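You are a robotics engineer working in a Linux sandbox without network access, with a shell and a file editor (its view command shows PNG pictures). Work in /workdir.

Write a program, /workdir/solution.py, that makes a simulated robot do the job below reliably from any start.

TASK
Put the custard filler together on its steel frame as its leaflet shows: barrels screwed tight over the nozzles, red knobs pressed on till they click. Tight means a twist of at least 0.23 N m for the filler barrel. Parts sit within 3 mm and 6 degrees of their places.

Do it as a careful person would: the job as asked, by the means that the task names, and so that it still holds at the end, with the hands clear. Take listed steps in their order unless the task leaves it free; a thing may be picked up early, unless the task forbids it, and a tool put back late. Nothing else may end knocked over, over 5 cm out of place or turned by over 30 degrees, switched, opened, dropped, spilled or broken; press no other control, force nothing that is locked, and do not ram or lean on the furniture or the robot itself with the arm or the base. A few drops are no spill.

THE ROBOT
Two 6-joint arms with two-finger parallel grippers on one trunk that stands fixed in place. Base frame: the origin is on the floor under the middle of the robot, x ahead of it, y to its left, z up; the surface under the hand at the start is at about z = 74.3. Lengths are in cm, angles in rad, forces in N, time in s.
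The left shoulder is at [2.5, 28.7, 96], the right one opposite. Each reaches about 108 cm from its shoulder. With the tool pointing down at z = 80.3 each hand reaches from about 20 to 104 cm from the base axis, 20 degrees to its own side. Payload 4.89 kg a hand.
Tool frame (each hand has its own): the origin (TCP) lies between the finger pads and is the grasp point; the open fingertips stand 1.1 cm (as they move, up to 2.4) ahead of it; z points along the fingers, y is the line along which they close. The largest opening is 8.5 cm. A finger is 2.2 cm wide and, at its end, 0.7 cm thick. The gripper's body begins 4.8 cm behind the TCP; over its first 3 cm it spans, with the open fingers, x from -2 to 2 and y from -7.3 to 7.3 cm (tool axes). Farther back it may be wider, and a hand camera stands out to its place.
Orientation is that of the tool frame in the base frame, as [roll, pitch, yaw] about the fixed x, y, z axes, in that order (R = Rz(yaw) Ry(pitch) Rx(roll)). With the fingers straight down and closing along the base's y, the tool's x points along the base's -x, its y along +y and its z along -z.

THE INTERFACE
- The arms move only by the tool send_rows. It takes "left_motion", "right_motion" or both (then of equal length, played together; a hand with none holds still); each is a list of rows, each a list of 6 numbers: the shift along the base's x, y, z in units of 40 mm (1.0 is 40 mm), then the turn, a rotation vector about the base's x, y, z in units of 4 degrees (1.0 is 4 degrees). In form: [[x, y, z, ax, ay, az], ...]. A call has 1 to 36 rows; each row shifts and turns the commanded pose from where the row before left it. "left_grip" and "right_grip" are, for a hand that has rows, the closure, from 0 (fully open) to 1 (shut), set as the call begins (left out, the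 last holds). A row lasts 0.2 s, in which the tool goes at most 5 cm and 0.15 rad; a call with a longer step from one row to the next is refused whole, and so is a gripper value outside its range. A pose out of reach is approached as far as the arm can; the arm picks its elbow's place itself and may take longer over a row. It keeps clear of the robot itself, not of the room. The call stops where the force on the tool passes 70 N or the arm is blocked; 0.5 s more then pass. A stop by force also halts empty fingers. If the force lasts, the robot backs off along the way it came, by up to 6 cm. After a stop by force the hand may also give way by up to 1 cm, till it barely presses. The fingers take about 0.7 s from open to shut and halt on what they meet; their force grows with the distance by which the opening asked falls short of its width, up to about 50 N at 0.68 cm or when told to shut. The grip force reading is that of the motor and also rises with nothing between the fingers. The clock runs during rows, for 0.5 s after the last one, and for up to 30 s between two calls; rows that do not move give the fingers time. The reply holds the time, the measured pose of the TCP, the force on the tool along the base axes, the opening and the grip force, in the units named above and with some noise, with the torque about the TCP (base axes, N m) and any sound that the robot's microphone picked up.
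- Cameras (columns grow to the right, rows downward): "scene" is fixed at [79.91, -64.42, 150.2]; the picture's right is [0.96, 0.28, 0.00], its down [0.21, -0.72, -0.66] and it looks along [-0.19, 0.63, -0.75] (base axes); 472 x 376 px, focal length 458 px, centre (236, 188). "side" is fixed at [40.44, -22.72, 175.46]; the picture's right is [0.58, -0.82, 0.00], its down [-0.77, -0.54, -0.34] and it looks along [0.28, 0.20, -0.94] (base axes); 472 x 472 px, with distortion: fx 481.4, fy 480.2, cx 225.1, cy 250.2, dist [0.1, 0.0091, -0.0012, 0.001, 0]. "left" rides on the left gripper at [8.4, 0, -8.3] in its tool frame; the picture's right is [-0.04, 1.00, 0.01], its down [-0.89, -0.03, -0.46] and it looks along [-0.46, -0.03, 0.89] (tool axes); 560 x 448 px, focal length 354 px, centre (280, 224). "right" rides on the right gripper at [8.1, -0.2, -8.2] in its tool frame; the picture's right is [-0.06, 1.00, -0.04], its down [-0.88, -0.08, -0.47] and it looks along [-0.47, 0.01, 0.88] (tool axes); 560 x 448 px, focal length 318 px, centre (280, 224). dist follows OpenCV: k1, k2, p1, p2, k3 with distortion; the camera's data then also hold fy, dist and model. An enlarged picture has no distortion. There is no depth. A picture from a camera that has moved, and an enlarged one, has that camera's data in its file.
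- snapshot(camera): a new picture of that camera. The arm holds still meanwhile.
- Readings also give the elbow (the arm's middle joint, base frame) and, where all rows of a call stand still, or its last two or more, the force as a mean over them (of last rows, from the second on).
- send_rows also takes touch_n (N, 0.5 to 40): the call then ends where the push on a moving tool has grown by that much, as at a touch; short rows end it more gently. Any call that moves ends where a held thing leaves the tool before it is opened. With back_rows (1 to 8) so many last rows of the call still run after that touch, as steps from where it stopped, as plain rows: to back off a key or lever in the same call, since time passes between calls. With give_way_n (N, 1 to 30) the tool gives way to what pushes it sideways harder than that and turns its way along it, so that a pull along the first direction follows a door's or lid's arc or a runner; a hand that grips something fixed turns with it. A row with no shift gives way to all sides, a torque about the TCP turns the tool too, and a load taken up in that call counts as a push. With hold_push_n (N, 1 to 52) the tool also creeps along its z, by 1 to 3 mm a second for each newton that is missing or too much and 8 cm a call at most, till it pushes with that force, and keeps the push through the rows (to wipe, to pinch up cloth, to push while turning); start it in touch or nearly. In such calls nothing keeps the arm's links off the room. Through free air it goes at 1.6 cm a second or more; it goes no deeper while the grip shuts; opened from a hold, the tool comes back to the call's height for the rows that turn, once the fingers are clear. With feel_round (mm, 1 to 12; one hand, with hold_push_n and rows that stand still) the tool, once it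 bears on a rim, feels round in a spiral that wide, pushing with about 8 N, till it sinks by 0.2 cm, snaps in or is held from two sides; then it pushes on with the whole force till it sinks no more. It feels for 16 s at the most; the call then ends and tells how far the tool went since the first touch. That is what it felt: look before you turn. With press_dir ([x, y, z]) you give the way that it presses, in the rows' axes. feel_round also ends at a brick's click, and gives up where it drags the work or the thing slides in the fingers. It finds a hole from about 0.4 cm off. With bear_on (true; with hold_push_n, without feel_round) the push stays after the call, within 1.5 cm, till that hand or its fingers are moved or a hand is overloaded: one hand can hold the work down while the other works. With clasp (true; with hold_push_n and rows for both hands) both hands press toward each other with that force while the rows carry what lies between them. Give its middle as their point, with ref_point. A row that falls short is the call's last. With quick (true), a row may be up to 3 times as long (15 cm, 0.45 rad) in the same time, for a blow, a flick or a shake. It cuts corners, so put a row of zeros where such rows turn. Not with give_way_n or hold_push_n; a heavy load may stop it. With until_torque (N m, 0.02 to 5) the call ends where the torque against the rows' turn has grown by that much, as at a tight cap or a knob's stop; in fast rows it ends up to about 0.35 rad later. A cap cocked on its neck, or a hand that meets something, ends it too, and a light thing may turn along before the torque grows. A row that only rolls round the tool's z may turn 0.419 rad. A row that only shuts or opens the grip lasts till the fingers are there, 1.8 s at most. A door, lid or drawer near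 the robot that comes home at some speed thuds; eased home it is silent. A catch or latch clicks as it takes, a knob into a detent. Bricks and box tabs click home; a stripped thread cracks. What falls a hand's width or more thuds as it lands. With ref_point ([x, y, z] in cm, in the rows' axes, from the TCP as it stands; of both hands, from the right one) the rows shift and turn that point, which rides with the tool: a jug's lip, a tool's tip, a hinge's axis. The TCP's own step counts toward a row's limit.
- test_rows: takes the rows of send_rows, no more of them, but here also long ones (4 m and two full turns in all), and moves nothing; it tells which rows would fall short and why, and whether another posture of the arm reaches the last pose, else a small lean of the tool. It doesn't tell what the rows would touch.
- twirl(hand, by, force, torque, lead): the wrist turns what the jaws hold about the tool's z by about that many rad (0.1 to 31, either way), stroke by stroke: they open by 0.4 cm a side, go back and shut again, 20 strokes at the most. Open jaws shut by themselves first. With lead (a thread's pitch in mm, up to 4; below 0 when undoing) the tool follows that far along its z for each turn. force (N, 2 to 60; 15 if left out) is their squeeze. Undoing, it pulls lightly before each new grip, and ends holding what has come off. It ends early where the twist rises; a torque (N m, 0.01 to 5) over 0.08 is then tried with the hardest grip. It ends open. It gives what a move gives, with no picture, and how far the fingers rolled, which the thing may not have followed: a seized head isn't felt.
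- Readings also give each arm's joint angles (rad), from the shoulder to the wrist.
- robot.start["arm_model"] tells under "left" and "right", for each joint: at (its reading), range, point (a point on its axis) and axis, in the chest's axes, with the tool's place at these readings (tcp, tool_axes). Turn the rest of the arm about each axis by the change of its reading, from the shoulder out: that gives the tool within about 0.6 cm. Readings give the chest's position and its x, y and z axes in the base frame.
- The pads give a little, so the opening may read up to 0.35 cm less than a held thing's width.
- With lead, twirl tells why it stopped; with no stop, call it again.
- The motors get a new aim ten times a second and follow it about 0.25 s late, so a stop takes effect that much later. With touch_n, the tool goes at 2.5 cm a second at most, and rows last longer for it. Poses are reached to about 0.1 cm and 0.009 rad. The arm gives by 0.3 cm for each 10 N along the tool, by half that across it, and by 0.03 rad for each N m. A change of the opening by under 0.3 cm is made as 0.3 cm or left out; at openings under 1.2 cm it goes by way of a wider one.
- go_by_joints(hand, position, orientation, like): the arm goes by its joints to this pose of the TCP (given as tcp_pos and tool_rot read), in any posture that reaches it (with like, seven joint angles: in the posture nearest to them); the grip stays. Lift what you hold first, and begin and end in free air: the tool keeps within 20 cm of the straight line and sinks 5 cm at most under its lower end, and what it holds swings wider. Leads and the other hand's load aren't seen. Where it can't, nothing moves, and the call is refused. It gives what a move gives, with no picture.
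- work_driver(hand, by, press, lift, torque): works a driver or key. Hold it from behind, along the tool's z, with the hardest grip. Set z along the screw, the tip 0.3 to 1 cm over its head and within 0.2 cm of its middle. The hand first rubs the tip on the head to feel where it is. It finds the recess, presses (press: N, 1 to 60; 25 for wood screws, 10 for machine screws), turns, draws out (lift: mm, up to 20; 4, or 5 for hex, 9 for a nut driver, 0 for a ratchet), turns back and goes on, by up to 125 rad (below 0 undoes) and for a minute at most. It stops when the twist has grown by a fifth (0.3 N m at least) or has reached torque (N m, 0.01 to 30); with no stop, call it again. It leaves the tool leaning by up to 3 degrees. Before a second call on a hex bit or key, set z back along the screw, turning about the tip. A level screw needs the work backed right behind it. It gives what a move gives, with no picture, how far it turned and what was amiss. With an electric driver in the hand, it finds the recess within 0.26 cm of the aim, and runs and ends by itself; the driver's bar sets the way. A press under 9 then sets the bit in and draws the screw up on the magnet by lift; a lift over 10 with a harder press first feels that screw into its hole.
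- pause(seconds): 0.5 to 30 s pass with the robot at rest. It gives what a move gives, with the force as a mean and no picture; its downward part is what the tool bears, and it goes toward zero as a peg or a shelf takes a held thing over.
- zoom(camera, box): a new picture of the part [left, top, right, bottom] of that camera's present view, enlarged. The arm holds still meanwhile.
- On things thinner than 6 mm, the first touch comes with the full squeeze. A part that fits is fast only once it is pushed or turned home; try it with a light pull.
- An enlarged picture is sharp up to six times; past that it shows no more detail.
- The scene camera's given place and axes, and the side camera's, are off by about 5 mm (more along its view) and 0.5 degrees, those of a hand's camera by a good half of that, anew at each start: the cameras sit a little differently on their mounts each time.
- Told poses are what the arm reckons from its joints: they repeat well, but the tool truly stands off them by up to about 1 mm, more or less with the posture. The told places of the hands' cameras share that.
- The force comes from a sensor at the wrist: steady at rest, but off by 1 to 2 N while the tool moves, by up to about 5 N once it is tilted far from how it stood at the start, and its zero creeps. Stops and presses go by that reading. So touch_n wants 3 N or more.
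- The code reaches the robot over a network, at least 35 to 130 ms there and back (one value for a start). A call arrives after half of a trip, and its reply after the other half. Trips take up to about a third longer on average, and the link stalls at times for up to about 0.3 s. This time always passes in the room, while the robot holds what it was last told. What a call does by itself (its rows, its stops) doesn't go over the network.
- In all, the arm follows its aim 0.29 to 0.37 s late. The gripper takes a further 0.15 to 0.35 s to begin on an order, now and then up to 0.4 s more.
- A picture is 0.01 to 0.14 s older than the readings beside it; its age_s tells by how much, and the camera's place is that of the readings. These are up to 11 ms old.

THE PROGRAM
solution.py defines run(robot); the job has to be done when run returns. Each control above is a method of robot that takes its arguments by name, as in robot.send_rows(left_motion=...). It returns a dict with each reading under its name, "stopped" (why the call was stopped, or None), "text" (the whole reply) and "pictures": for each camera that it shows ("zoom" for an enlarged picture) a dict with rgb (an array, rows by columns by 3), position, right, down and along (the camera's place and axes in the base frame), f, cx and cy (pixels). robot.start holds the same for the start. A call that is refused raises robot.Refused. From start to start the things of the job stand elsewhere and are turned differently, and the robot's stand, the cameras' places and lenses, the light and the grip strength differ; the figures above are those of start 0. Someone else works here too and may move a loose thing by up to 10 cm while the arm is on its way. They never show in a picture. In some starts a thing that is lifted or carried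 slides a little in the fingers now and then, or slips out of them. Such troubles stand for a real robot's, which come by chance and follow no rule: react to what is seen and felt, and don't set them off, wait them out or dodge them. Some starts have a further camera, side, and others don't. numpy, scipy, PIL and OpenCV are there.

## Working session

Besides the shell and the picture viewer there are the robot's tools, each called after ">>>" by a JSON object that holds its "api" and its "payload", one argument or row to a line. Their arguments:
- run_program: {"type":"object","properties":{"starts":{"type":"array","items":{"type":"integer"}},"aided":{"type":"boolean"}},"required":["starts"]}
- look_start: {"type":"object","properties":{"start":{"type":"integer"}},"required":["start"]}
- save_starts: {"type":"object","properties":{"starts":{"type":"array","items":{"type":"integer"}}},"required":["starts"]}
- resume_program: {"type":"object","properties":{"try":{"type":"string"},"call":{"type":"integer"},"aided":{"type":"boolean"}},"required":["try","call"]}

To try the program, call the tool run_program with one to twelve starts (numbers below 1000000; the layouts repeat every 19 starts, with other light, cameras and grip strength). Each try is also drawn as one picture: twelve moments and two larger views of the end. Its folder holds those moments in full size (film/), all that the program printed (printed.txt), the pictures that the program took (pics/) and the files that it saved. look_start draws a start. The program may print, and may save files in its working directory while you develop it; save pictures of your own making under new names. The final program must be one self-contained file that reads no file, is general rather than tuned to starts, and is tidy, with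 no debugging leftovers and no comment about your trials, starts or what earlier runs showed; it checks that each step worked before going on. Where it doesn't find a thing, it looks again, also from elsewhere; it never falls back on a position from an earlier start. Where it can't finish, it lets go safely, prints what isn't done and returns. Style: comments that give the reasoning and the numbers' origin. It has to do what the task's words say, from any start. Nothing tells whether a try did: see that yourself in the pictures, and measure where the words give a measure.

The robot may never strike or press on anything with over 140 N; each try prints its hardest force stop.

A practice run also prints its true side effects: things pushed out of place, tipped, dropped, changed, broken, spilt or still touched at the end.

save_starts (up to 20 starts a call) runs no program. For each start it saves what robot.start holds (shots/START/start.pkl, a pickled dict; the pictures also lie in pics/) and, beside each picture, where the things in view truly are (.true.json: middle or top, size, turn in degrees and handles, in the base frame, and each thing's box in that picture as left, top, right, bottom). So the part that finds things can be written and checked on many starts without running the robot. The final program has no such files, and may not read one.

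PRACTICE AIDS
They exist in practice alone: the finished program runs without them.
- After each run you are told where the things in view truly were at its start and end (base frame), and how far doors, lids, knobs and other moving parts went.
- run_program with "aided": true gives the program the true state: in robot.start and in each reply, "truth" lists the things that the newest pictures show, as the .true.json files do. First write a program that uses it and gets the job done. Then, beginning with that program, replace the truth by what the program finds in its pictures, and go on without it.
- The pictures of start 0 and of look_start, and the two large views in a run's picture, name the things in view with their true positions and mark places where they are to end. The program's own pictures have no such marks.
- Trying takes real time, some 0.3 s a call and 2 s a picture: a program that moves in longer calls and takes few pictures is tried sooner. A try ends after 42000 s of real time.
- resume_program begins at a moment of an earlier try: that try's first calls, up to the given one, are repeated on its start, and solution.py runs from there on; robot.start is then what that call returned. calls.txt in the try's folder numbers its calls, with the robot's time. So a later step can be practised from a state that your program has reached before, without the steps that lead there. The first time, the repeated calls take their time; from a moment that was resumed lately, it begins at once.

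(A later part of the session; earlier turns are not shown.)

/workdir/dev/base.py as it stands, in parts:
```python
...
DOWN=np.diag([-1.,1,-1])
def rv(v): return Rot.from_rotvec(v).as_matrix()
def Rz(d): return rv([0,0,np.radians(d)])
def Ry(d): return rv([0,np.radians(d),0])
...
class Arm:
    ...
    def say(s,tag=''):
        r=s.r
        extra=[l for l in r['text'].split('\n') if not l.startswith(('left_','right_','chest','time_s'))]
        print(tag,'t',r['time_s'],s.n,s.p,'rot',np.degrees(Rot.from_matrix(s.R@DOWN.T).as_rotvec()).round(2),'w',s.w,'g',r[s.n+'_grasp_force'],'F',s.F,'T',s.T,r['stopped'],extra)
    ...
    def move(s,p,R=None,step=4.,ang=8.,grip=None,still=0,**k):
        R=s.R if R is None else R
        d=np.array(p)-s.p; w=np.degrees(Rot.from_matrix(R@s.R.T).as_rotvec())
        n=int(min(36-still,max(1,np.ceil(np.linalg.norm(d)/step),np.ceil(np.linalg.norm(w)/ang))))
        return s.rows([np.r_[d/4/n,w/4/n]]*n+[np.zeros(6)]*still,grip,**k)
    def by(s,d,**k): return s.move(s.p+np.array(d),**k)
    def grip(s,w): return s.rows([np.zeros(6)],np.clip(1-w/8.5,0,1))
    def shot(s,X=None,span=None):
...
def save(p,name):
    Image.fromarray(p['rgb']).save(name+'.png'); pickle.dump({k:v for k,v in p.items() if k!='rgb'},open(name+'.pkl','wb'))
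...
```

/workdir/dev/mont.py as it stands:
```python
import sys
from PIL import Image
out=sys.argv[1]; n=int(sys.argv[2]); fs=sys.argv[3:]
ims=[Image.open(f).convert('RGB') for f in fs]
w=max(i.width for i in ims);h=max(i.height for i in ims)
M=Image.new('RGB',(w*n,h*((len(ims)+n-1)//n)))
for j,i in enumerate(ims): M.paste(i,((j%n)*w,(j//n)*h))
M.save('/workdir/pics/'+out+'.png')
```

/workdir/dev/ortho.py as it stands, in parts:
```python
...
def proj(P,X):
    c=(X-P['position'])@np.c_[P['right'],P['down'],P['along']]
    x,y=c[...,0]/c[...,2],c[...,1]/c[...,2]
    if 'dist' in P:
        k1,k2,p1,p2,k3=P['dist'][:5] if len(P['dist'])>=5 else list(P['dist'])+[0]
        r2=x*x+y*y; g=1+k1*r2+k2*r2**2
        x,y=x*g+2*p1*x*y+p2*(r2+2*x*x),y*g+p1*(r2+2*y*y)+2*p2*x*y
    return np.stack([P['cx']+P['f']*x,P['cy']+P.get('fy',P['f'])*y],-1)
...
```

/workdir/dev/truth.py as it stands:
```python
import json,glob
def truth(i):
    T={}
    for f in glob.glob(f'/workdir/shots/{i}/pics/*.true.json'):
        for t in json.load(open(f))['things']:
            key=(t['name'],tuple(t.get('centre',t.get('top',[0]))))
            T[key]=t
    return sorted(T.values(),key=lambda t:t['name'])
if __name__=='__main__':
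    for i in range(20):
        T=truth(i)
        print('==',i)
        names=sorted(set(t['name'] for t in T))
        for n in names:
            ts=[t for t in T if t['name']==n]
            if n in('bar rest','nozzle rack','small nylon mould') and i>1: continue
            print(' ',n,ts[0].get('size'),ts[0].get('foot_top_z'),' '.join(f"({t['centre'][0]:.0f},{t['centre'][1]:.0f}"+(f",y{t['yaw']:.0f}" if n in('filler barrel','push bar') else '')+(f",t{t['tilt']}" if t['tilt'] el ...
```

View /workdir/pics/a.png

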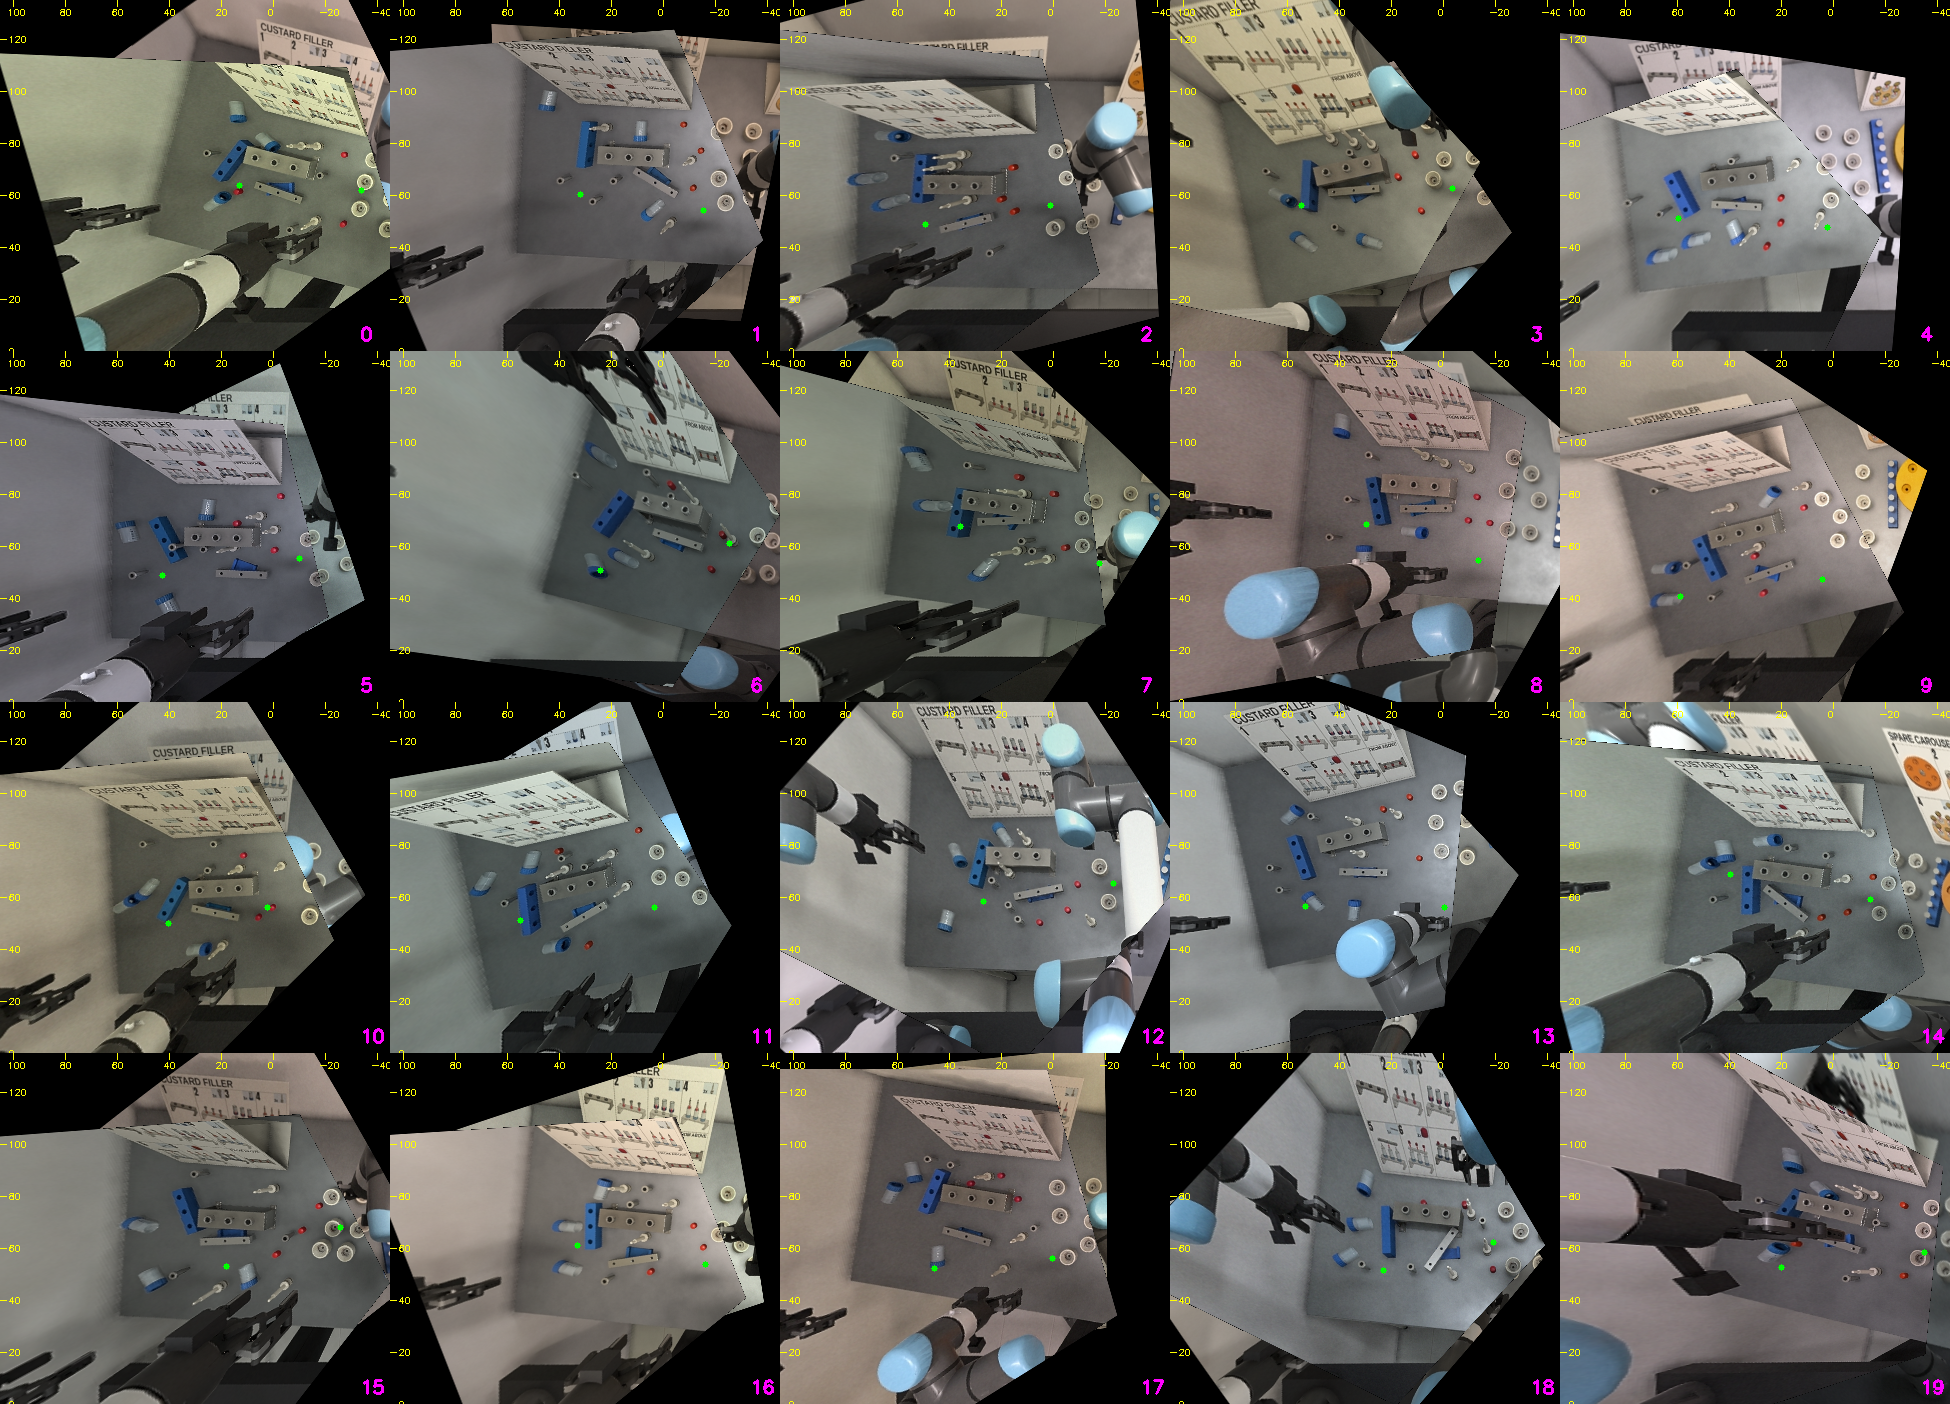

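```bash
cd /workdir; cat > dev/cal0.py <<'E'
import sys; sys.path.insert(0,'/workdir/dev')
from base import *
from scipy.ndimage import map_coordinates, gaussian_filter
from scipy.optimize import least_squares
def load(n):
    p=pickle.load(open(n+'.pkl','rb')); p['rgb']=np.array(Image.open(n+'.png').convert('RGB')); p['R']=np.c_[p['right'],p['down'],p['along']]; return p
def holes(p):
    g=gaussian_filter(p['rgb'].astype('f4').mean(2),1.); out=[]
    for th in np.percentile(g,70)*np.array([.5,.6,.4,.7]):
        cs,_=cv2.findContours((g<th).astype('u1'),cv2.RETR_LIST,cv2.CHAIN_APPROX_NONE)
        for c in cs:
            if len(c)<60: continue
            e=cv2.fitEllipse(c); a=cv2.contourArea(c)
            if abs(a/(np.pi*e[1][0]*e[1][1]/4)-1)<.02 and 38<e[1][1]<70 and e[1][0]>.7*e[1][1] and all(np.hypot(*(np.array(e[0])-o.mean(0)))>20 for o in out):
                t=np.linspace(0,2*np.pi,48,endpoint=False); A=Rz(e[2])[:2,:2]
                P=np.array(e[0])+np.c_[np.cos(t)*e[1][0]/2,np.sin(t)*e[1][1]/2]@A.T; N=np.c_[np.cos(t),np.sin(t)]@A.T
                s=np.arange(-4,4.01,.1); Q=P[:,None]+s[None,:,None]*N[:,None]
                v=np.gradient(map_coordinates(g,[Q[...,1],Q[...,0]],order=3),axis=1)
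                out.append(P+s[v.argmax(1)][:,None]*N+.5)
    return out
if __name__=='__main__':
  for hand in('left','right'):
    V=[]
    for k in range(7):
        p=load(f'runs/003_start0/{hand}_cal{k}')
        for h in holes(p):
            d=np.r_[(h.mean(0)-[p['cx'],p['cy']])/p['f'],1]@p['R'].T; X=p['position']+d*(81.5-p['position'][2])/d[2]
            j=int(round((X[1]+5)/6.6))
            if abs(j)<=1 and abs(X[0]-72.5)<4: V.append((k,p,j,h))
    def res(x,detail=False):
        out=[]
        for k,p,j,h in V:
            C=x[:3]+j*x[4]*np.array([np.cos(x[3]),np.sin(x[3]),0]); o=p['position']+p['R']@x[6:9]; R=p['R']@rv(x[9:12])
            d=np.c_[(h-[p['cx'],p['cy']])/p['f']/(1+(x[12] if len(x)>12 else 0)),np.ones(len(h))]@R.T; X=o+d*((C[2]-o[2])/d[:,2])[:,None]
            out.append(np.linalg.norm(X-C,axis=1)-x[5])
            if detail:
                n=(X-C)[:,:2]/x[5]; print(k,j,(10*np.linalg.lstsq(np.c_[n,np.ones(len(n))],out[-1],rcond=None)[0]).round(2),end=' ')
        return np.concatenate(out)
    for n in(13,12):
        r=least_squares(res,np.r_[72.5,-5,81.5,1.35,6.6,.9,np.zeros(n-6)],loss='soft_l1',f_scale=.02); print(hand,r.x[:9],np.degrees(r.x[9:12]),r.x[12:],r.fun.std())
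    res(r.x,True); print()
    pickle.dump(r.x,open(f'dev/cal0_{hand}.pkl','wb'))
E
python3 dev/cal0.py
```

```text
left [73.443 -5.345 80.571  1.337  6.906  0.897  0.09  -0.121  0.088] [-0.013  0.073 -0.591] [0.014] 0.03836200217817232
left [73.453 -5.353 80.57   1.335  7.006  0.909  0.101 -0.117  0.079] [-0.084  0.044 -0.495] [] 0.038633838406898414
0 1 [-0.06 -0.09 -0.19] 0 0 [-0.07  0.15 -0.1 ] 0 -1 [0.08 0.22 0.1 ] 1 1 [-0.05 -0.21 -0.06] 1 -1 [ 0.31 -0.22  0.51] 1 0 [0.31 0.1  0.47] 2 1 [ 0.16 -0.01 -0.25] 2 0 [-0.03  0.07 -0.08] 3 1 [ 0.05  0.08 -0.15] 3 0 [ 0.09  0.01 -0.04] 4 1 [-0.03  0.03 -0.1 ] 4 0 [-0.03  0.11  0.08] 4 -1 [ 0.09 -0.08  0.2 ] 5 -1 [ 0.09  0.04 -0.  ] 5 0 [ 0.29 -0.21  0.42] 5 1 [-0.09  0.04 -0.04] 6 -1 [-0.34 -0.68  0.44] 6 0 [-0.1  -0.29  0.55] 6 1 [ 0.27  0.16 -0.3 ] 
right [73.424 -5.312 80.513  1.351  6.681  0.867  0.143  0.1    0.445] [ 0.494  0.244 -1.424] [0.047] 0.04035686600240953
right [73.459 -5.328 80.502  1.347  6.981  0.906  0.158  0.06   0.504] [ 0.144  0.223 -1.248] [] 0.044535547988402716
0 1 [-0.23 -0.06 -0.22] 0 0 [-0.18  0.22 -0.15] 0 -1 [-0.08  0.26  0.04] 1 1 [ 0.01 -0.29 -0.01] 1 -1 [ 0.13 -0.19  0.52] 1 0 [0.18 0.07 0.47] 2 1 [ 0.27  0.22 -0.26] 2 0 [-0.03  0.21 -0.06] 3 1 [ 0.16  0.26 -0.22] 3 0 [ 0.11 -0.04 -0.12] 3 -1 [0.4 0.2 0.1] 4 1 [-0.07  0.12 -0.14] 4 0 [-0.1   0.09  0.  ] 4 -1 [ 0.08 -0.2   0.29] 5 -1 [ 0.19 -0.31 -0.01] 5 0 [0.04 0.09 0.13] 5 1 [-0.05 -0.04 -0.13] 6 -1 [-0.31 -0.63  0.4 ] 6 0 [-0.1  -0.35  0.53] 6 1 [-0.05 -0.95 -0.56] 
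```

```bash
cd /workdir; python3 - <<'E'
import sys; sys.path.insert(0,'dev')
from cal0 import *
from ortho import proj
ims=[]
for hand,ks in(('left',(0,1,6)),('right',(0,3,6))):
  for k in ks:
    p=load(f'runs/003_start0/{hand}_cal{k}'); ims.append(p['rgb'])
cv2.imwrite('pics/a.png',np.vstack([np.hstack(ims[:3]),np.hstack(ims[3:])])[...,::-1])
E
```

```text
(no output)
```

View /workdir/pics/a.png

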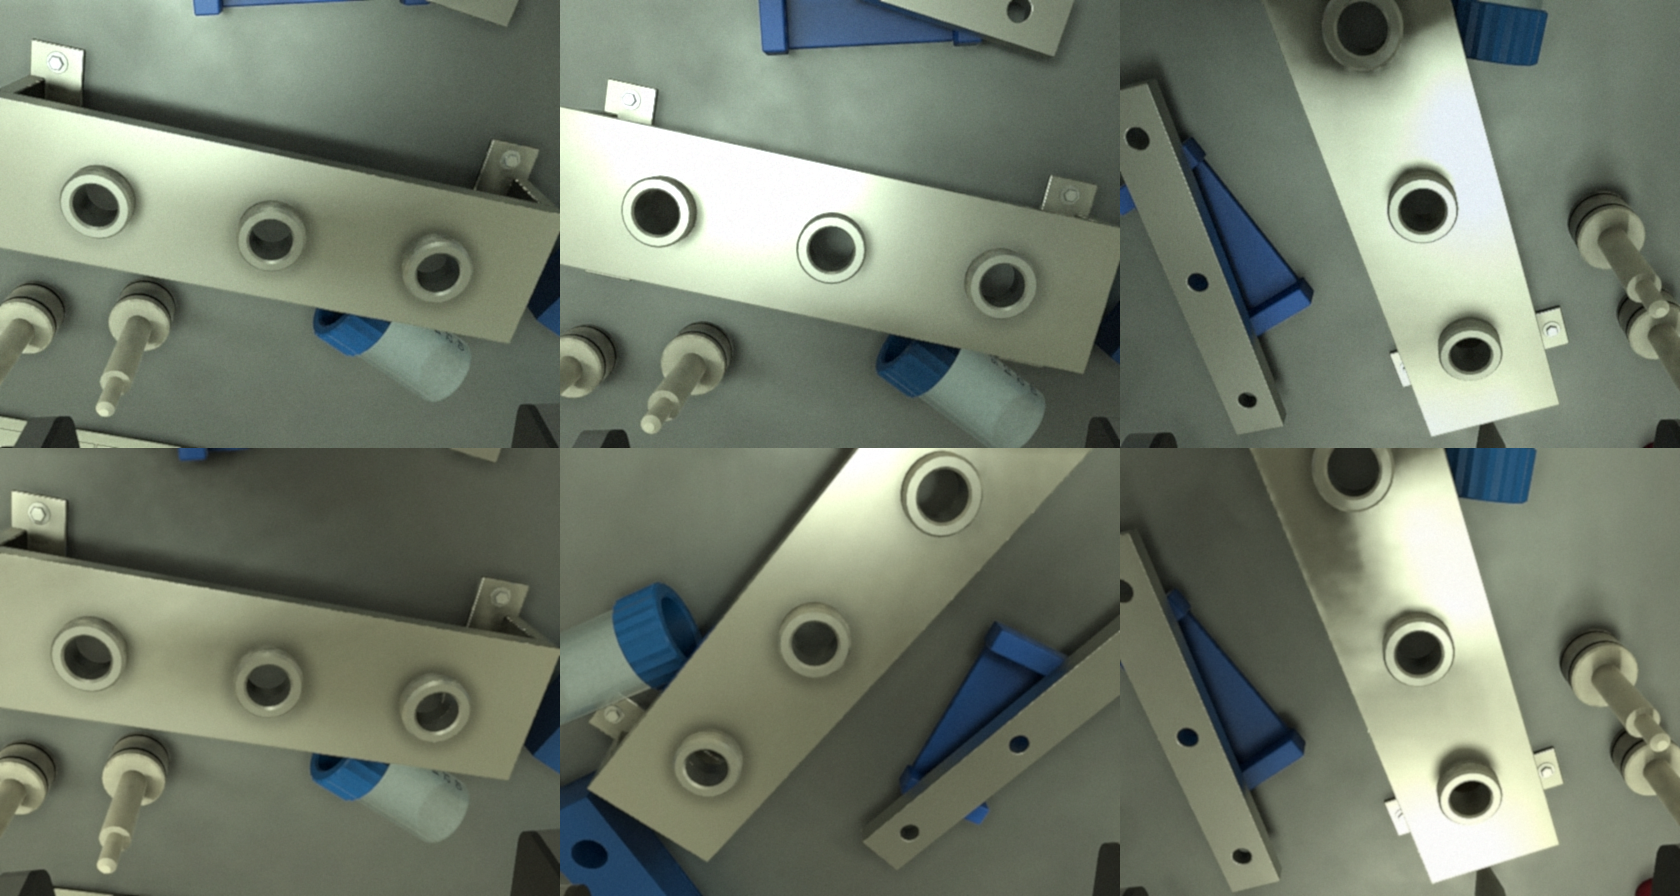

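```bash
cd /workdir; cat > dev/prof.py <<'E'
import sys; sys.path.insert(0,'dev')
from cal0 import *
from ortho import proj
V=[]
for hi,hand in enumerate(('left','right')):
    for k in range(7):
        p=load(f'runs/003_start0/{hand}_cal{k}')
        for h in holes(p):
            d=np.r_[(h.mean(0)-[p['cx'],p['cy']])/p['f'],1]@p['R'].T; X=p['position']+d*(80.6-p['position'][2])/d[2]
            j=int(round((X[1]+5.3)/6.8))
            if abs(j)<=1 and abs(X[0]-73.5)<4: V.append((hi,p,j,h))
def res(x):
    out=[]
    for k,p,j,h in V:
        e=x[6+6*k:12+6*k]
        C=x[:3]+j*x[4]*np.array([np.cos(x[3]),np.sin(x[3]),0]); o=p['position']+p['R']@e[:3]; R=p['R']@rv(e[3:])
        d=np.c_[(h-[p['cx'],p['cy']])/p['f'],np.ones(len(h))]@R.T; X=(o+d*((C[2]-o[2])/d[:,2])[:,None]-C)[:,:2]
        a=np.linalg.lstsq(np.c_[2*X,np.ones(len(X))],(X**2).sum(1),rcond=None)[0]
        out.append(a[:2]/.02)
    return np.concatenate(out+[x[6:]/np.tile([.2]*3+[.005]*3,2),x[5:6]])
r=least_squares(res,np.r_[73.5,-5,80.5,1.35,7,0,np.zeros(12)],loss='soft_l1'); x=r.x; print(x[:5],x[6:9],np.degrees(x[9:12]),x[12:15],np.degrees(x[15:]),r.fun.std()*.02)
E={'left':x[6:12],'right':x[12:]}
def cal(n):
    p=load('runs/003_start0/'+n); e=E[p['hand']]; p['position']=p['position']+p['R']@e[:3]; p['R']=p['R']@rv(e[3:]); p['right'],p['down'],p['along']=p['R'].T; return p
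def ray(p,u,v): d=p['R']@[(u-p['cx'])/p['f'],(v-p['cy'])/p['f'],1]; return p['position'],d/np.linalg.norm(d)
def tri(*rs):
    A=sum(np.eye(3)-np.outer(d,d) for o,d in rs); b=sum((np.eye(3)-np.outer(d,d))@o for o,d in rs); return np.linalg.solve(A,b)
def rect(p,O,ax,zr,rr,s,u=None,g=.5):
    if u is None: u=np.cross(ax,p['position']-O); u/=np.linalg.norm(u)
    zs=zr[1]-(np.arange(int((zr[1]-zr[0])*s)))/s; rs=-rr+np.arange(int(2*rr*s))/s
    X=O+zs[:,None,None]*ax+rs[None,:,None]*u; uv=proj(p,X).astype('f4')-.5
    im=cv2.remap(p['rgb'],uv[...,0],uv[...,1],cv2.INTER_LINEAR).copy()
    for z in np.arange(np.ceil(zr[0]/g)*g,zr[1],g):
        for r in np.arange(-np.floor(rr/g)*g,rr,g): cv2.circle(im,(int(round((r+rr)*s)),int(round((zr[1]-z)*s))),1,(255,255,0) if abs(r)>.01 else (255,0,0),-1)
        cv2.putText(im,f'{z:g}',(0,int((zr[1]-z)*s)+3),0,.35,(255,255,0))
    return im
if __name__=='__main__':
    Z=np.array([0,0,1.])
    n=tri(ray(cal('noz-40'),278,377),ray(cal('noz20'),270,233)); print('nozzle top',n)
    p=tri(ray(cal('pis-40'),288,388),ray(cal('pis20'),274,230)); print('piston top',p)
    k=tri(ray(cal('knob-40'),267,268),ray(cal('knob20'),266,225)); print('knob top',k)
    T=74.35
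    ims=[rect(cal('noz-40'),np.r_[n[:2],T],Z,(-.5,5.5),1.6,130),rect(cal('pis-40'),np.r_[p[:2],T],Z,(-.6,9.8),2,75),rect(cal('knob-40'),np.r_[k[:2],T],Z,(-1,5),1.4,130)]
    b=cal('barrel35'); ax=Rz(125)@Ry(93)@Z; ims.append(rect(b,np.array([58.5,19.3,76.4])-3.65*ax,ax,(-1.4,9),2.6,75))
    for nme,col in(('grip0_8.5',0),('grip90_8.5',1),('grip90_5.5',1),('grip90_3.5',1),('grip90_0',1)):
        g=cal(nme); O,R=g['other']; ims.append(rect(g,O,R[:,2],(-23,3),10.5 if col==0 else 8,24,R[:,col],1))
    r1=np.hstack([i[:779] for i in ims[:4]]); r2=np.hstack(ims[4:]); w=max(r1.shape[1],r2.shape[1])
    cv2.imwrite('pics/a.png',np.vstack([np.pad(r,((0,0),(0,w-r.shape[1]),(0,0))) for r in(r1,r2)])[...,::-1])
E
python3 dev/prof.py
```

```text
[73.456 -5.358 80.483  1.327  7.044] [ 0.093 -0.14   0.011] [-0.074  0.016 -0.064] [0.171 0.054 0.291] [ 0.1    0.041 -0.117] 0.020958780167683395
nozzle top [48.8   -9.645 78.828]
piston top [ 51.196 -17.441  83.546]
knob top [ 49.635 -27.521  76.073]
```

View /workdir/pics/a.png

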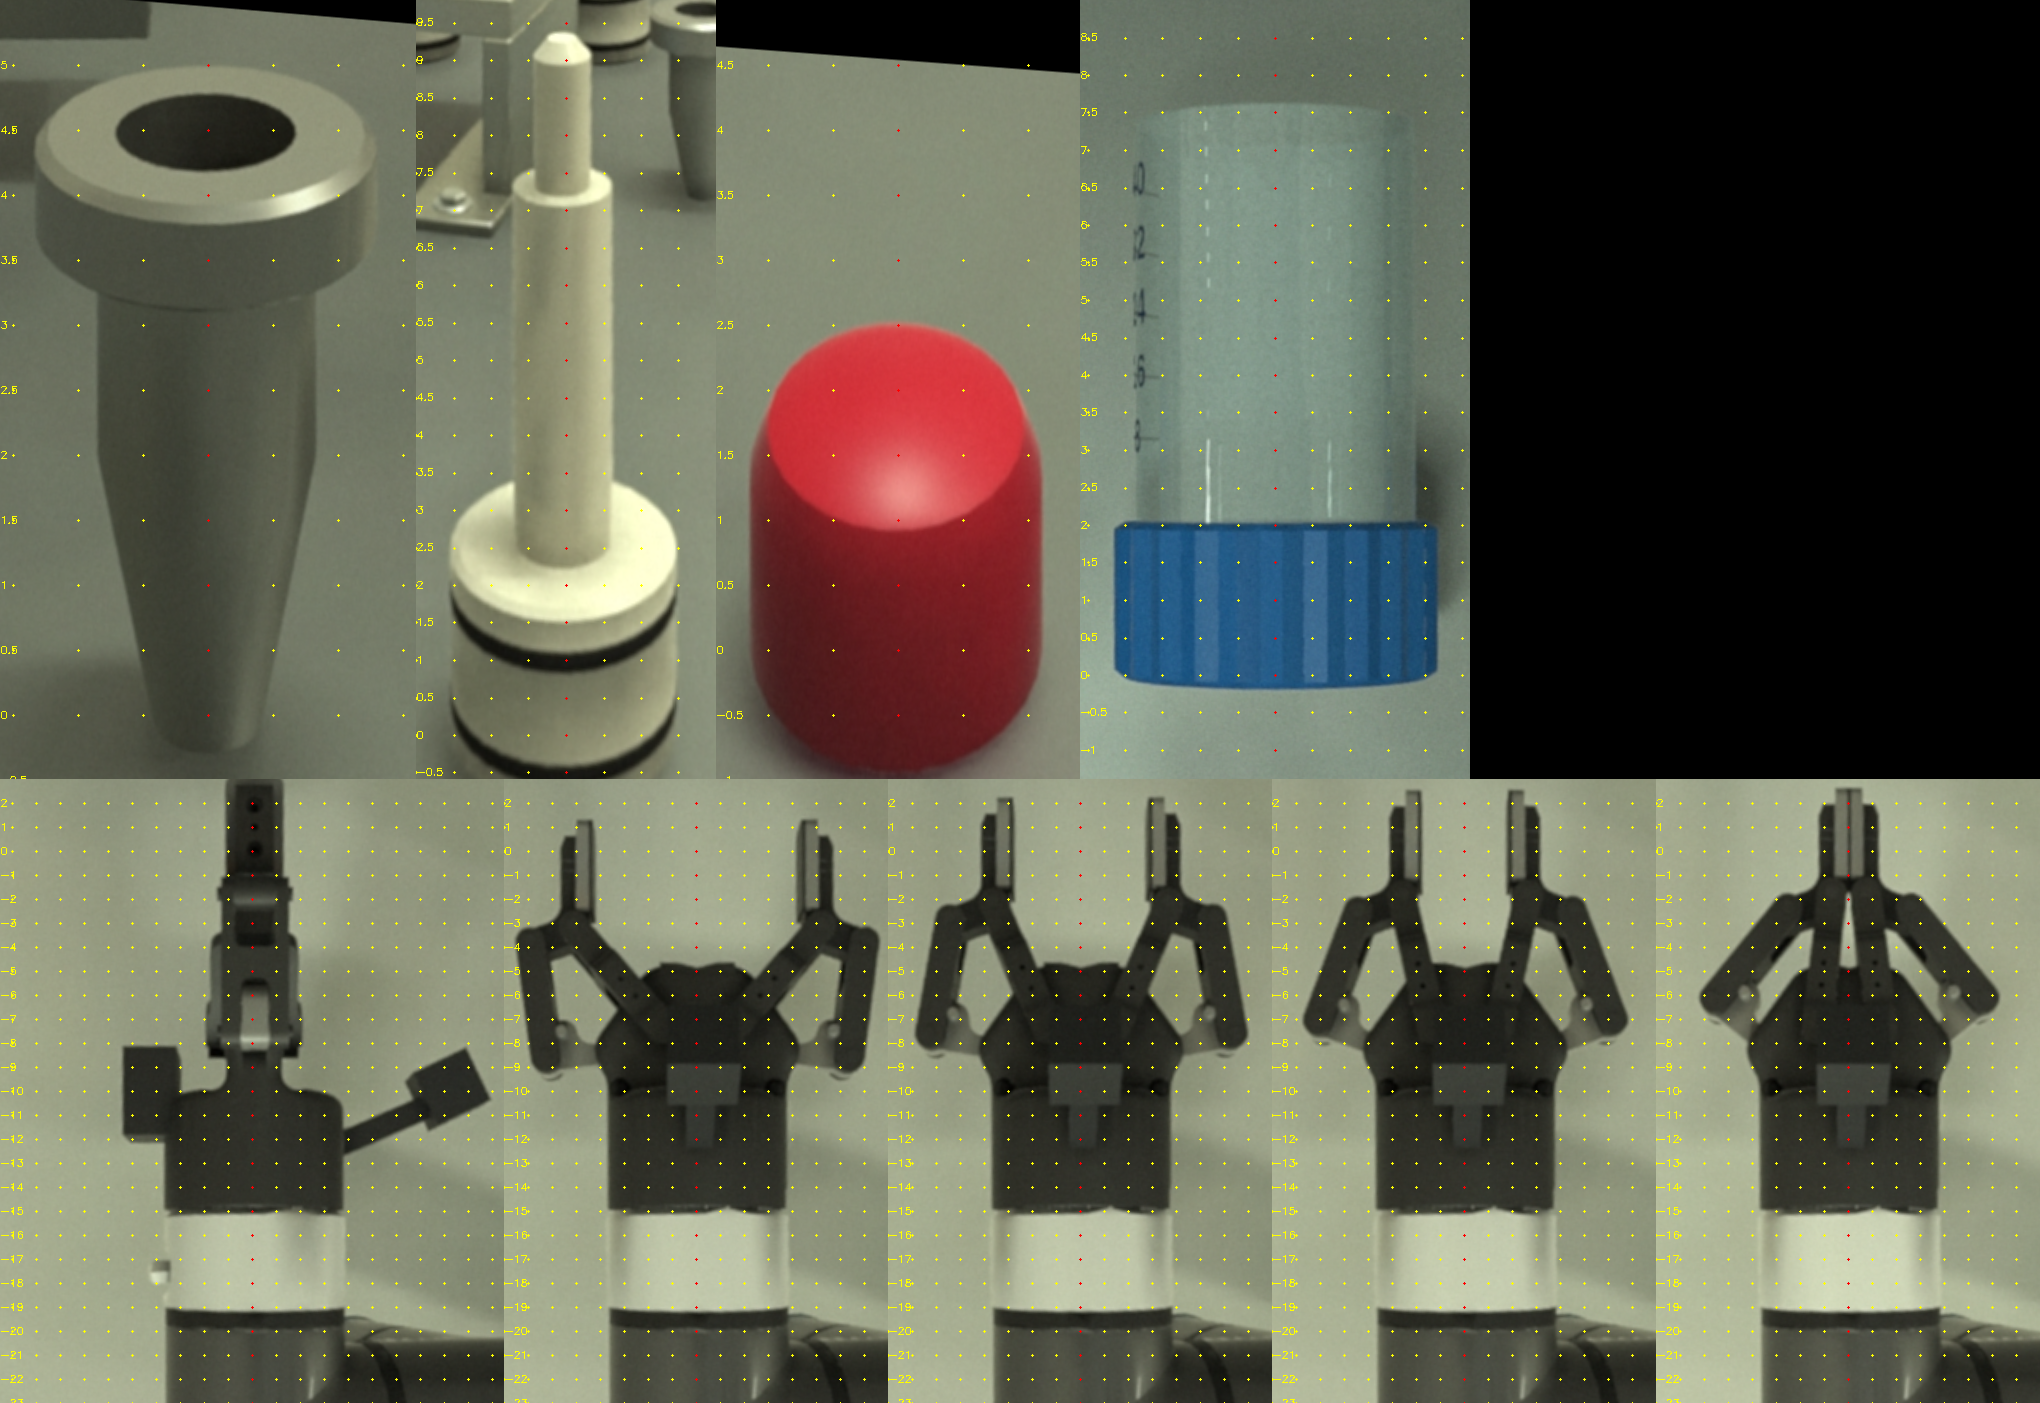

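```bash
cd /workdir
cat > dev/kin.py <<'E'
MIR=np.diag([1.,-1,1])
def ik(hand,p,R):
    if hand=='left': p=MIR@p; R=MIR@R@MIR
    zt=R[:,2]; d=p-24.2*zt-np.array([6,-42,96.]); q1=np.arctan2(d[1],d[0])-np.arcsin(12.7/np.hypot(d[0],d[1]))
    er=np.array([np.cos(q1),np.sin(q1),0]); et=np.array([-er[1],er[0],0]); q6=np.arccos(zt@et); a=np.arctan2(-zt@er,-zt[2])
    r,h=d@er-10*np.cos(a),d[2]+10*np.sin(a); c=(r*r+h*h-42.5**2-39.2**2)/(2*42.5*39.2)
    if c>1: return None
    q4=np.arccos(c); q2=np.arctan2(r,h)-np.arctan2(39.2*np.sin(q4),42.5+39.2*c); u=np.cos(a)*er-[0,0,np.sin(a)]
    return np.array([q1,q2,q4,q2+q4-a,q6,np.arctan2(R[:,0]@np.cross(zt,-u),-R[:,0]@u)])
E
cat > dev/e2.py <<'E'
Z=np.array([0,0,1.]); TB=74.35
C=np.array([73.456,-5.358,80.58])
def run(robot):
    A=Arm(robot,'right')
    def tr(n,near):
        t=robot.snapshot(camera='scene')['truth']+robot.snapshot(camera='right')['truth']
        t=min([x for x in t if x['name']==n],key=lambda x:np.linalg.norm(np.array(x['centre'][:2])-near[:2])); print('   TRUTH',t)
    # nozzle
    P=np.array([48.8,-9.645,TB+3.6+2.37])
    A.move(P+8*Z,DOWN,grip=1-4/8.5); A.move(P,DOWN,step=1.5); A.say('at nozzle'); A.grip(2.2); A.say('gripped')
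    A.by(13*Z,step=2); A.say('up'); save(A.shot(A.p-3*Z,8),'a_noz')
    G=C+(3.6-3.72+2.37)*Z
    A.move(G+6*Z,DOWN,step=2.5); A.move(G-.5*Z,DOWN,step=.5,touch_n=4); A.say('in'); tr('steel nozzle',C)
    A.grip(4); A.by(10*Z); save(A.shot(C,6),'b_noz'); tr('steel nozzle',C)
    # barrel
    ax=Rz(125)@Ry(93)@Z; B=np.array([58.5,19.3,76.4])-3.65*ax
    R=Rz(125+180)@Ry(-48)@Rz(180)@DOWN
    p=B+4.3*ax-R[:,2]*1.4
    A.move([55,0,100],Rz(90)@DOWN); A.move(p+12*Z,R,grip=1-6/8.5); A.say('over barrel'); A.move(p,R,step=1.5); A.say('at barrel'); A.grip(0); A.say('gripped')
    lb=R.T@(B-A.p); la=R.T@ax
    A.by(18*Z,step=2); save(A.shot(A.p+A.R@(lb+3*la),11),'c_bar')
    R0=rv(np.cross(ax,Z)/np.linalg.norm(np.cross(ax,Z))*np.arccos(ax@Z))@R
    R2=Rz(-139)@R0
    A.move([60,-2,100],Rz(60)@DOWN); A.move(C+4*Z-R2@lb,R2,still=2); A.say('over seat'); save(A.shot(C+4*Z,14),'d_bar'); tr('filler barrel',C)
    A.move(C-1.5*Z-R2@lb,R2,step=.2,touch_n=4); A.say('down'); print('base',A.p+A.R@lb); tr('filler barrel',C)
    A.grip(6); A.by(-R2[:,2]*6); A.by(6*Z); save(A.shot(C+3*Z,10),'e_bar'); tr('filler barrel',C)
    R=Rz(76)@DOWN
    A.move(C+14*Z,R); save(A.shot(C+4*Z,10),'f_bar'); A.move(C+(7-2.5+2.3)*Z,R,step=1.5); A.say('top grasp')
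E
cat dev/base.py dev/kin.py dev/e2.py > solution.py
python3 - <<'E'
exec(open('solution.py').read())
print(ik('left',np.array([63.51,13.05,100.47]),DOWN),ik('right',np.array([61.55,-34.01,109.07]),DOWN))
ax=Rz(125)@Ry(93)@Z; B=np.array([58.5,19.3,76.4])-3.65*ax
R=Rz(125+180)@Ry(-48)@Rz(180)@DOWN
p=B+4.3*ax-R[:,2]*1.4; print(R,p,ik('right',p,R),ik('right',p+18*Z,R))
R0=rv(np.cross(ax,Z)/np.linalg.norm(np.cross(ax,Z))*np.arccos(ax@Z))@R; R2=Rz(-139)@R0; print(R2,ik('right',C+5*Z,R2))
E
```

```text
[0.268 0.373 1.48  1.853 1.571 0.268] [-0.085  0.136  1.558  1.695  1.571 -0.085]
[[ 0.384 -0.819  0.426]
 [-0.548 -0.574 -0.609]
 [ 0.743 -0.    -0.669]] [57.531 20.684 77.303] [ 0.936  1.246  0.655  1.56   2.352 -1.104] [ 0.936  1.115  0.453  1.227  2.352 -1.104]
[[-0.686  0.242  0.686]
 [ 0.171  0.97  -0.171]
 [-0.707  0.    -0.707]] [0.48  0.784 1.635 3.062 2.058 0.559]
```

```bash
cd /workdir; sed -i 's/12.7/13.4/' dev/kin.py; cat dev/base.py dev/kin.py dev/e2.py > solution.py; cat > dev/log.sh <<'E'
#!/bin/bash
d=$(ls -d /workdir/runs/* | tail -1); echo $d; sed 's/"[a-z]* joints allow[^"]*"//' $d/printed.txt | cut -c1-${1:-330}
E
chmod +x dev/log.sh
```

```text
(no output)
```

>>> {"api": "run_program", "payload": {
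  "starts": [0],
  "aided": true
}}

```text
start 0: the program ran to its end; ended at 44 s after 37 calls; force stops 0; side effects: none; picture: runs/004_start0/film.png
truly, at the start (base frame, cm): push bar middle [62.0, -3.9, 76.4], turned -109.0 degrees; steel nozzle middle [68.7, -20.6, 76.6], turned -10.0 degrees; white piston middle [51.2, -17.4, 79.0], turned -41.0 degrees; steel nozzle middle [48.8, -9.6, 76.6], turned -12.0 degrees; white piston middle [79.4, -18.2, 79.0], turned -101.0 degrees; steel nozzle middle [76.8, 20.6, 76.6], turned -72.0 degrees; white piston middle [79.4, -12.3, 79.0], turned 135.0 degrees; filler barrel middle [58.5, 19.3, 76.4], turned 125.0 degrees; red knob middle [62.0, 12.7, 75.3], turned 157.0 degrees; filler barrel middle [92.2, 12.1, 76.4], turned 12.0 degrees; red knob middle [76.1, -27.8, 75.3], turned -17.0 degrees; filler barrel middle [80.8, 0.5, 76.4], turned 50.0 degrees; red knob middle [49.6, -27.5, 75.3], turned -71.0 degrees; nozzle rack middle [73.9, 13.8, 75.9], turned -127.0 degrees; bar rest middle [63.0, -3.4, 75.1], turned -90.0 degrees; small nylon mould middle [66.1, -36.6, 76.1], turned -120.0 degrees
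truly, at the end (base frame, cm): push bar middle [62.0, -3.9, 76.4], turned -109.0 degrees; steel nozzle middle [68.7, -20.6, 76.6], turned -10.0 degrees; white piston middle [51.2, -17.4, 79.0], turned -41.0 degrees; steel nozzle middle [73.5, -5.4, 79.1], turned -12.0 degrees; white piston middle [79.4, -18.2, 79.0], turned -101.0 degrees; steel nozzle middle [76.8, 20.6, 76.6], turned -72.0 degrees; white piston middle [79.4, -12.3, 79.0], turned 135.0 degrees; filler barrel middle [58.5, 19.3, 76.4], turned 125.0 degrees; red knob middle [62.0, 12.7, 75.3], turned 157.0 degrees; filler barrel middle [92.2, 12.1, 76.4], turned 12.0 degrees; red knob middle [76.1, -27.8, 75.3], turned -17.0 degrees; filler barrel middle [80.8, 0.5, 76.4], turned 50.0 degrees; red knob middle [49.6, -27.5, 75.3], turned -71.0 degrees; bar rest middle [63.0, -3.4, 75.1], turned -90.0 degrees; nozzle rack middle [73.9, 13.8, 75.9], turned -127.0 degrees; filler leaflet middle [97.0, -18.7, 87.1], turned -104.0 degrees
'name': 'steel nozzle', 'centre': [73.4, -5.3, 79.1], 'size': [2.6, 2.6, 4.5], 'yaw': -12.0, 'tilt': 0, 'foot_top_z': [76.9, 81.4]}
   TRUTH {'name': 'steel nozzle', 'centre': [73.5, -5.4, 79.1], 'size': [2.6, 2.6, 4.5], 'yaw': -12.0, 'tilt': 0, 'foot_top_z': [76.8, 81.3]}
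over barrel t 22.4 right [55.43  3.53 98.17] rot [-8.2   4.69 95.49] w 5.98 g 0.0 F [-0.4 -0.9  0.1] T [ 0.11 -0.08 -0.01] None ['right hand out of reach, approached as far as the arm can: row 2 (row 2: the arm would meet the other arm; short by 1.8 cm and 0.087 rad)', "right joints allow a turn about the tool's z of: [4.014, -1.92]"]
at barrel t 23.4 right [55.48  3.65 98.06] rot [-8.2   4.69 95.49] w 5.98 g 0.0 F [ 0.1 -0.9 -0.3] T [ 0.11  0.01 -0.01] None ['right hand out of reach, approached as far as the arm can: row 1 (row 1: the arm would meet the other arm; short by 1.3 cm and 0.035 rad)', "right joints allow a turn about the tool's z of: [4.014, -1.92]"]
gripped t 24.8 right [55.48  3.65 98.06] rot [-8.2   4.69 95.49] w 0.0 g 40.1 F [-0.1 -1.  -0.2] T [ 0.12 -0.03 -0.01] None ["right joints allow a turn about the tool's z of: [4.014, -1.92]"]
over seat t 32.5 right [55.93 10.63 76.78] rot [ -5.88 -45.93 -13.97] w 0.0 g 40.8 F [  1.8 -12.2  18.4] T [-0.19 -0.22 -0.03] None ["right joints allow a turn about the tool's z of: [2.094, -3.84]"]
   TRUTH {'name': 'filler barrel', 'centre': [80.8, 0.5, 76.4], 'size': [4.2, 4.2, 7.3], 'yaw': 50.0, 'tilt': 93, 'foot_top_z': [74.1, 78.7]}
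down t 34.3 right [55.9  10.74 76.82] rot [ -5.6  -45.49 -13.67] w 0.0 g 40.2 F [ 1.1 -2.6  0.9] T [ 0.09 -0.06  0.07] stopped in row 3 (right hand): the force on the tool changed by as much as was asked; the commanded pose now lies on the row's line, as far along as the tool got ["right joints allow a turn about the tool's z of: [2.094, -3.84]", "stopped in row 3 (right hand): the force on the tool changed by as much as was asked; the commanded pose now lies on the row's line, as far along as the tool got"]
base [73.335 -5.574 85.612]
   TRUTH {'name': 'filler barrel', 'centre': [80.8, 0.5, 76.4], 'size': [4.2, 4.2, 7.3], 'yaw': 50.0, 'tilt': 93, 'foot_top_z': [74.1, 78.7]}
   TRUTH {'name': 'filler barrel', 'centre': [80.8, 0.5, 76.4], 'size': [4.2, 4.2, 7.3], 'yaw': 50.0, 'tilt': 93, 'foot_top_z': [74.1, 78.7]}
top grasp t 43.8 right [73.48 -5.34 87.34] rot [-0.08 -0.06 76.01] w 6.05 g 0.0 F [-0.2 -0.4  0.3] T [ 0.05 -0.04  0.  ] None ["right joints allow a turn about the tool's z of: [4.014, -1.92]"]
```

```bash
cd /workdir; dev/log.sh; cd $(ls -d runs/* | tail -1); tail -2 calls.txt; python3 ../../dev/mont.py a 3 [a-f]_*.png
```

```text
/workdir/runs/004_start0
at nozzle t 4.3 right [48.74 -9.65 80.35] rot [ 0.09 -0.   -0.09] w 3.95 g 0.0 F [ 0.  -0.6 -0.4] T [0.09 0.   0.  ] None []
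gripped t 5.8 right [48.75 -9.66 80.35] rot [ 0.09 -0.   -0.09] w 2.62 g 19.6 F [ 0.1 -0.1 -0.1] T [0.02 0.01 0.  ] None []
up t 7.9 right [48.73 -9.7  93.33] rot [ 0.09 -0.   -0.09] w 2.62 g 19.8 F [-0.1 -0.2 -0.9] T [ 0.01 -0.01 -0.02] None []
in t 14.5 right [73.4  -5.3  82.88] rot [ 0.09 -0.11 -0.09] w 2.62 g 19.7 F [-0.4  0.1  1.2] T [ 0.11 -0.05  0.  ] stopped in row 13 (right hand): the force on the tool changed by as much as was asked; the commanded pose now lies on the row's line, as far along as the tool got [, "stopped in row 13 (right hand): the force on the
   TRUTH {'name': 'steel nozzle', 'centre': [73.4, -5.3, 79.1], 'size': [2.6, 2.6, 4.5], 'yaw': -12.0, 'tilt': 0, 'foot_top_z': [76.9, 81.4]}
   TRUTH {'name': 'steel nozzle', 'centre': [73.5, -5.4, 79.1], 'size': [2.6, 2.6, 4.5], 'yaw': -12.0, 'tilt': 0, 'foot_top_z': [76.8, 81.3]}
over barrel t 22.4 right [55.43  3.53 98.17] rot [-8.2   4.69 95.49] w 5.98 g 0.0 F [-0.4 -0.9  0.1] T [ 0.11 -0.08 -0.01] None ['right hand out of reach, approached as far as the arm can: row 2 (row 2: the arm would meet the other arm; short by 1.8 cm and 0.087 rad)', ]
at barrel t 23.4 right [55.48  3.65 98.06] rot [-8.2   4.69 95.49] w 5.98 g 0.0 F [ 0.1 -0.9 -0.3] T [ 0.11  0.01 -0.01] None ['right hand out of reach, approached as far as the arm can: row 1 (row 1: the arm would meet the other arm; short by 1.3 cm and 0.035 rad)', ]
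gripped t 24.8 right [55.48  3.65 98.06] rot [-8.2   4.69 95.49] w 0.0 g 40.1 F [-0.1 -1.  -0.2] T [ 0.12 -0.03 -0.01] None []
over seat t 32.5 right [55.93 10.63 76.78] rot [ -5.88 -45.93 -13.97] w 0.0 g 40.8 F [  1.8 -12.2  18.4] T [-0.19 -0.22 -0.03] None []
   TRUTH {'name': 'filler barrel', 'centre': [80.8, 0.5, 76.4], 'size': [4.2, 4.2, 7.3], 'yaw': 50.0, 'tilt': 93, 'foot_top_z': [74.1, 78.7]}
down t 34.3 right [55.9  10.74 76.82] rot [ -5.6  -45.49 -13.67] w 0.0 g 40.2 F [ 1.1 -2.6  0.9] T [ 0.09 -0.06  0.07] stopped in row 3 (right hand): the force on the tool changed by as much as was asked; the commanded pose now lies on the row's line, as far along as the tool got [, "stopped in row 3 (right hand): the force on t
base [73.335 -5.574 85.612]
   TRUTH {'name': 'filler barrel', 'centre': [80.8, 0.5, 76.4], 'size': [4.2, 4.2, 7.3], 'yaw': 50.0, 'tilt': 93, 'foot_top_z': [74.1, 78.7]}
   TRUTH {'name': 'filler barrel', 'centre': [80.8, 0.5, 76.4], 'size': [4.2, 4.2, 7.3], 'yaw': 50.0, 'tilt': 93, 'foot_top_z': [74.1, 78.7]}
top grasp t 43.8 right [73.48 -5.34 87.34] rot [-0.08 -0.06 76.01] w 6.05 g 0.0 F [-0.2 -0.4  0.3] T [ 0.05 -0.04  0.  ] None []
36 42.0 s zoom
37 43.8 s send_rows
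```

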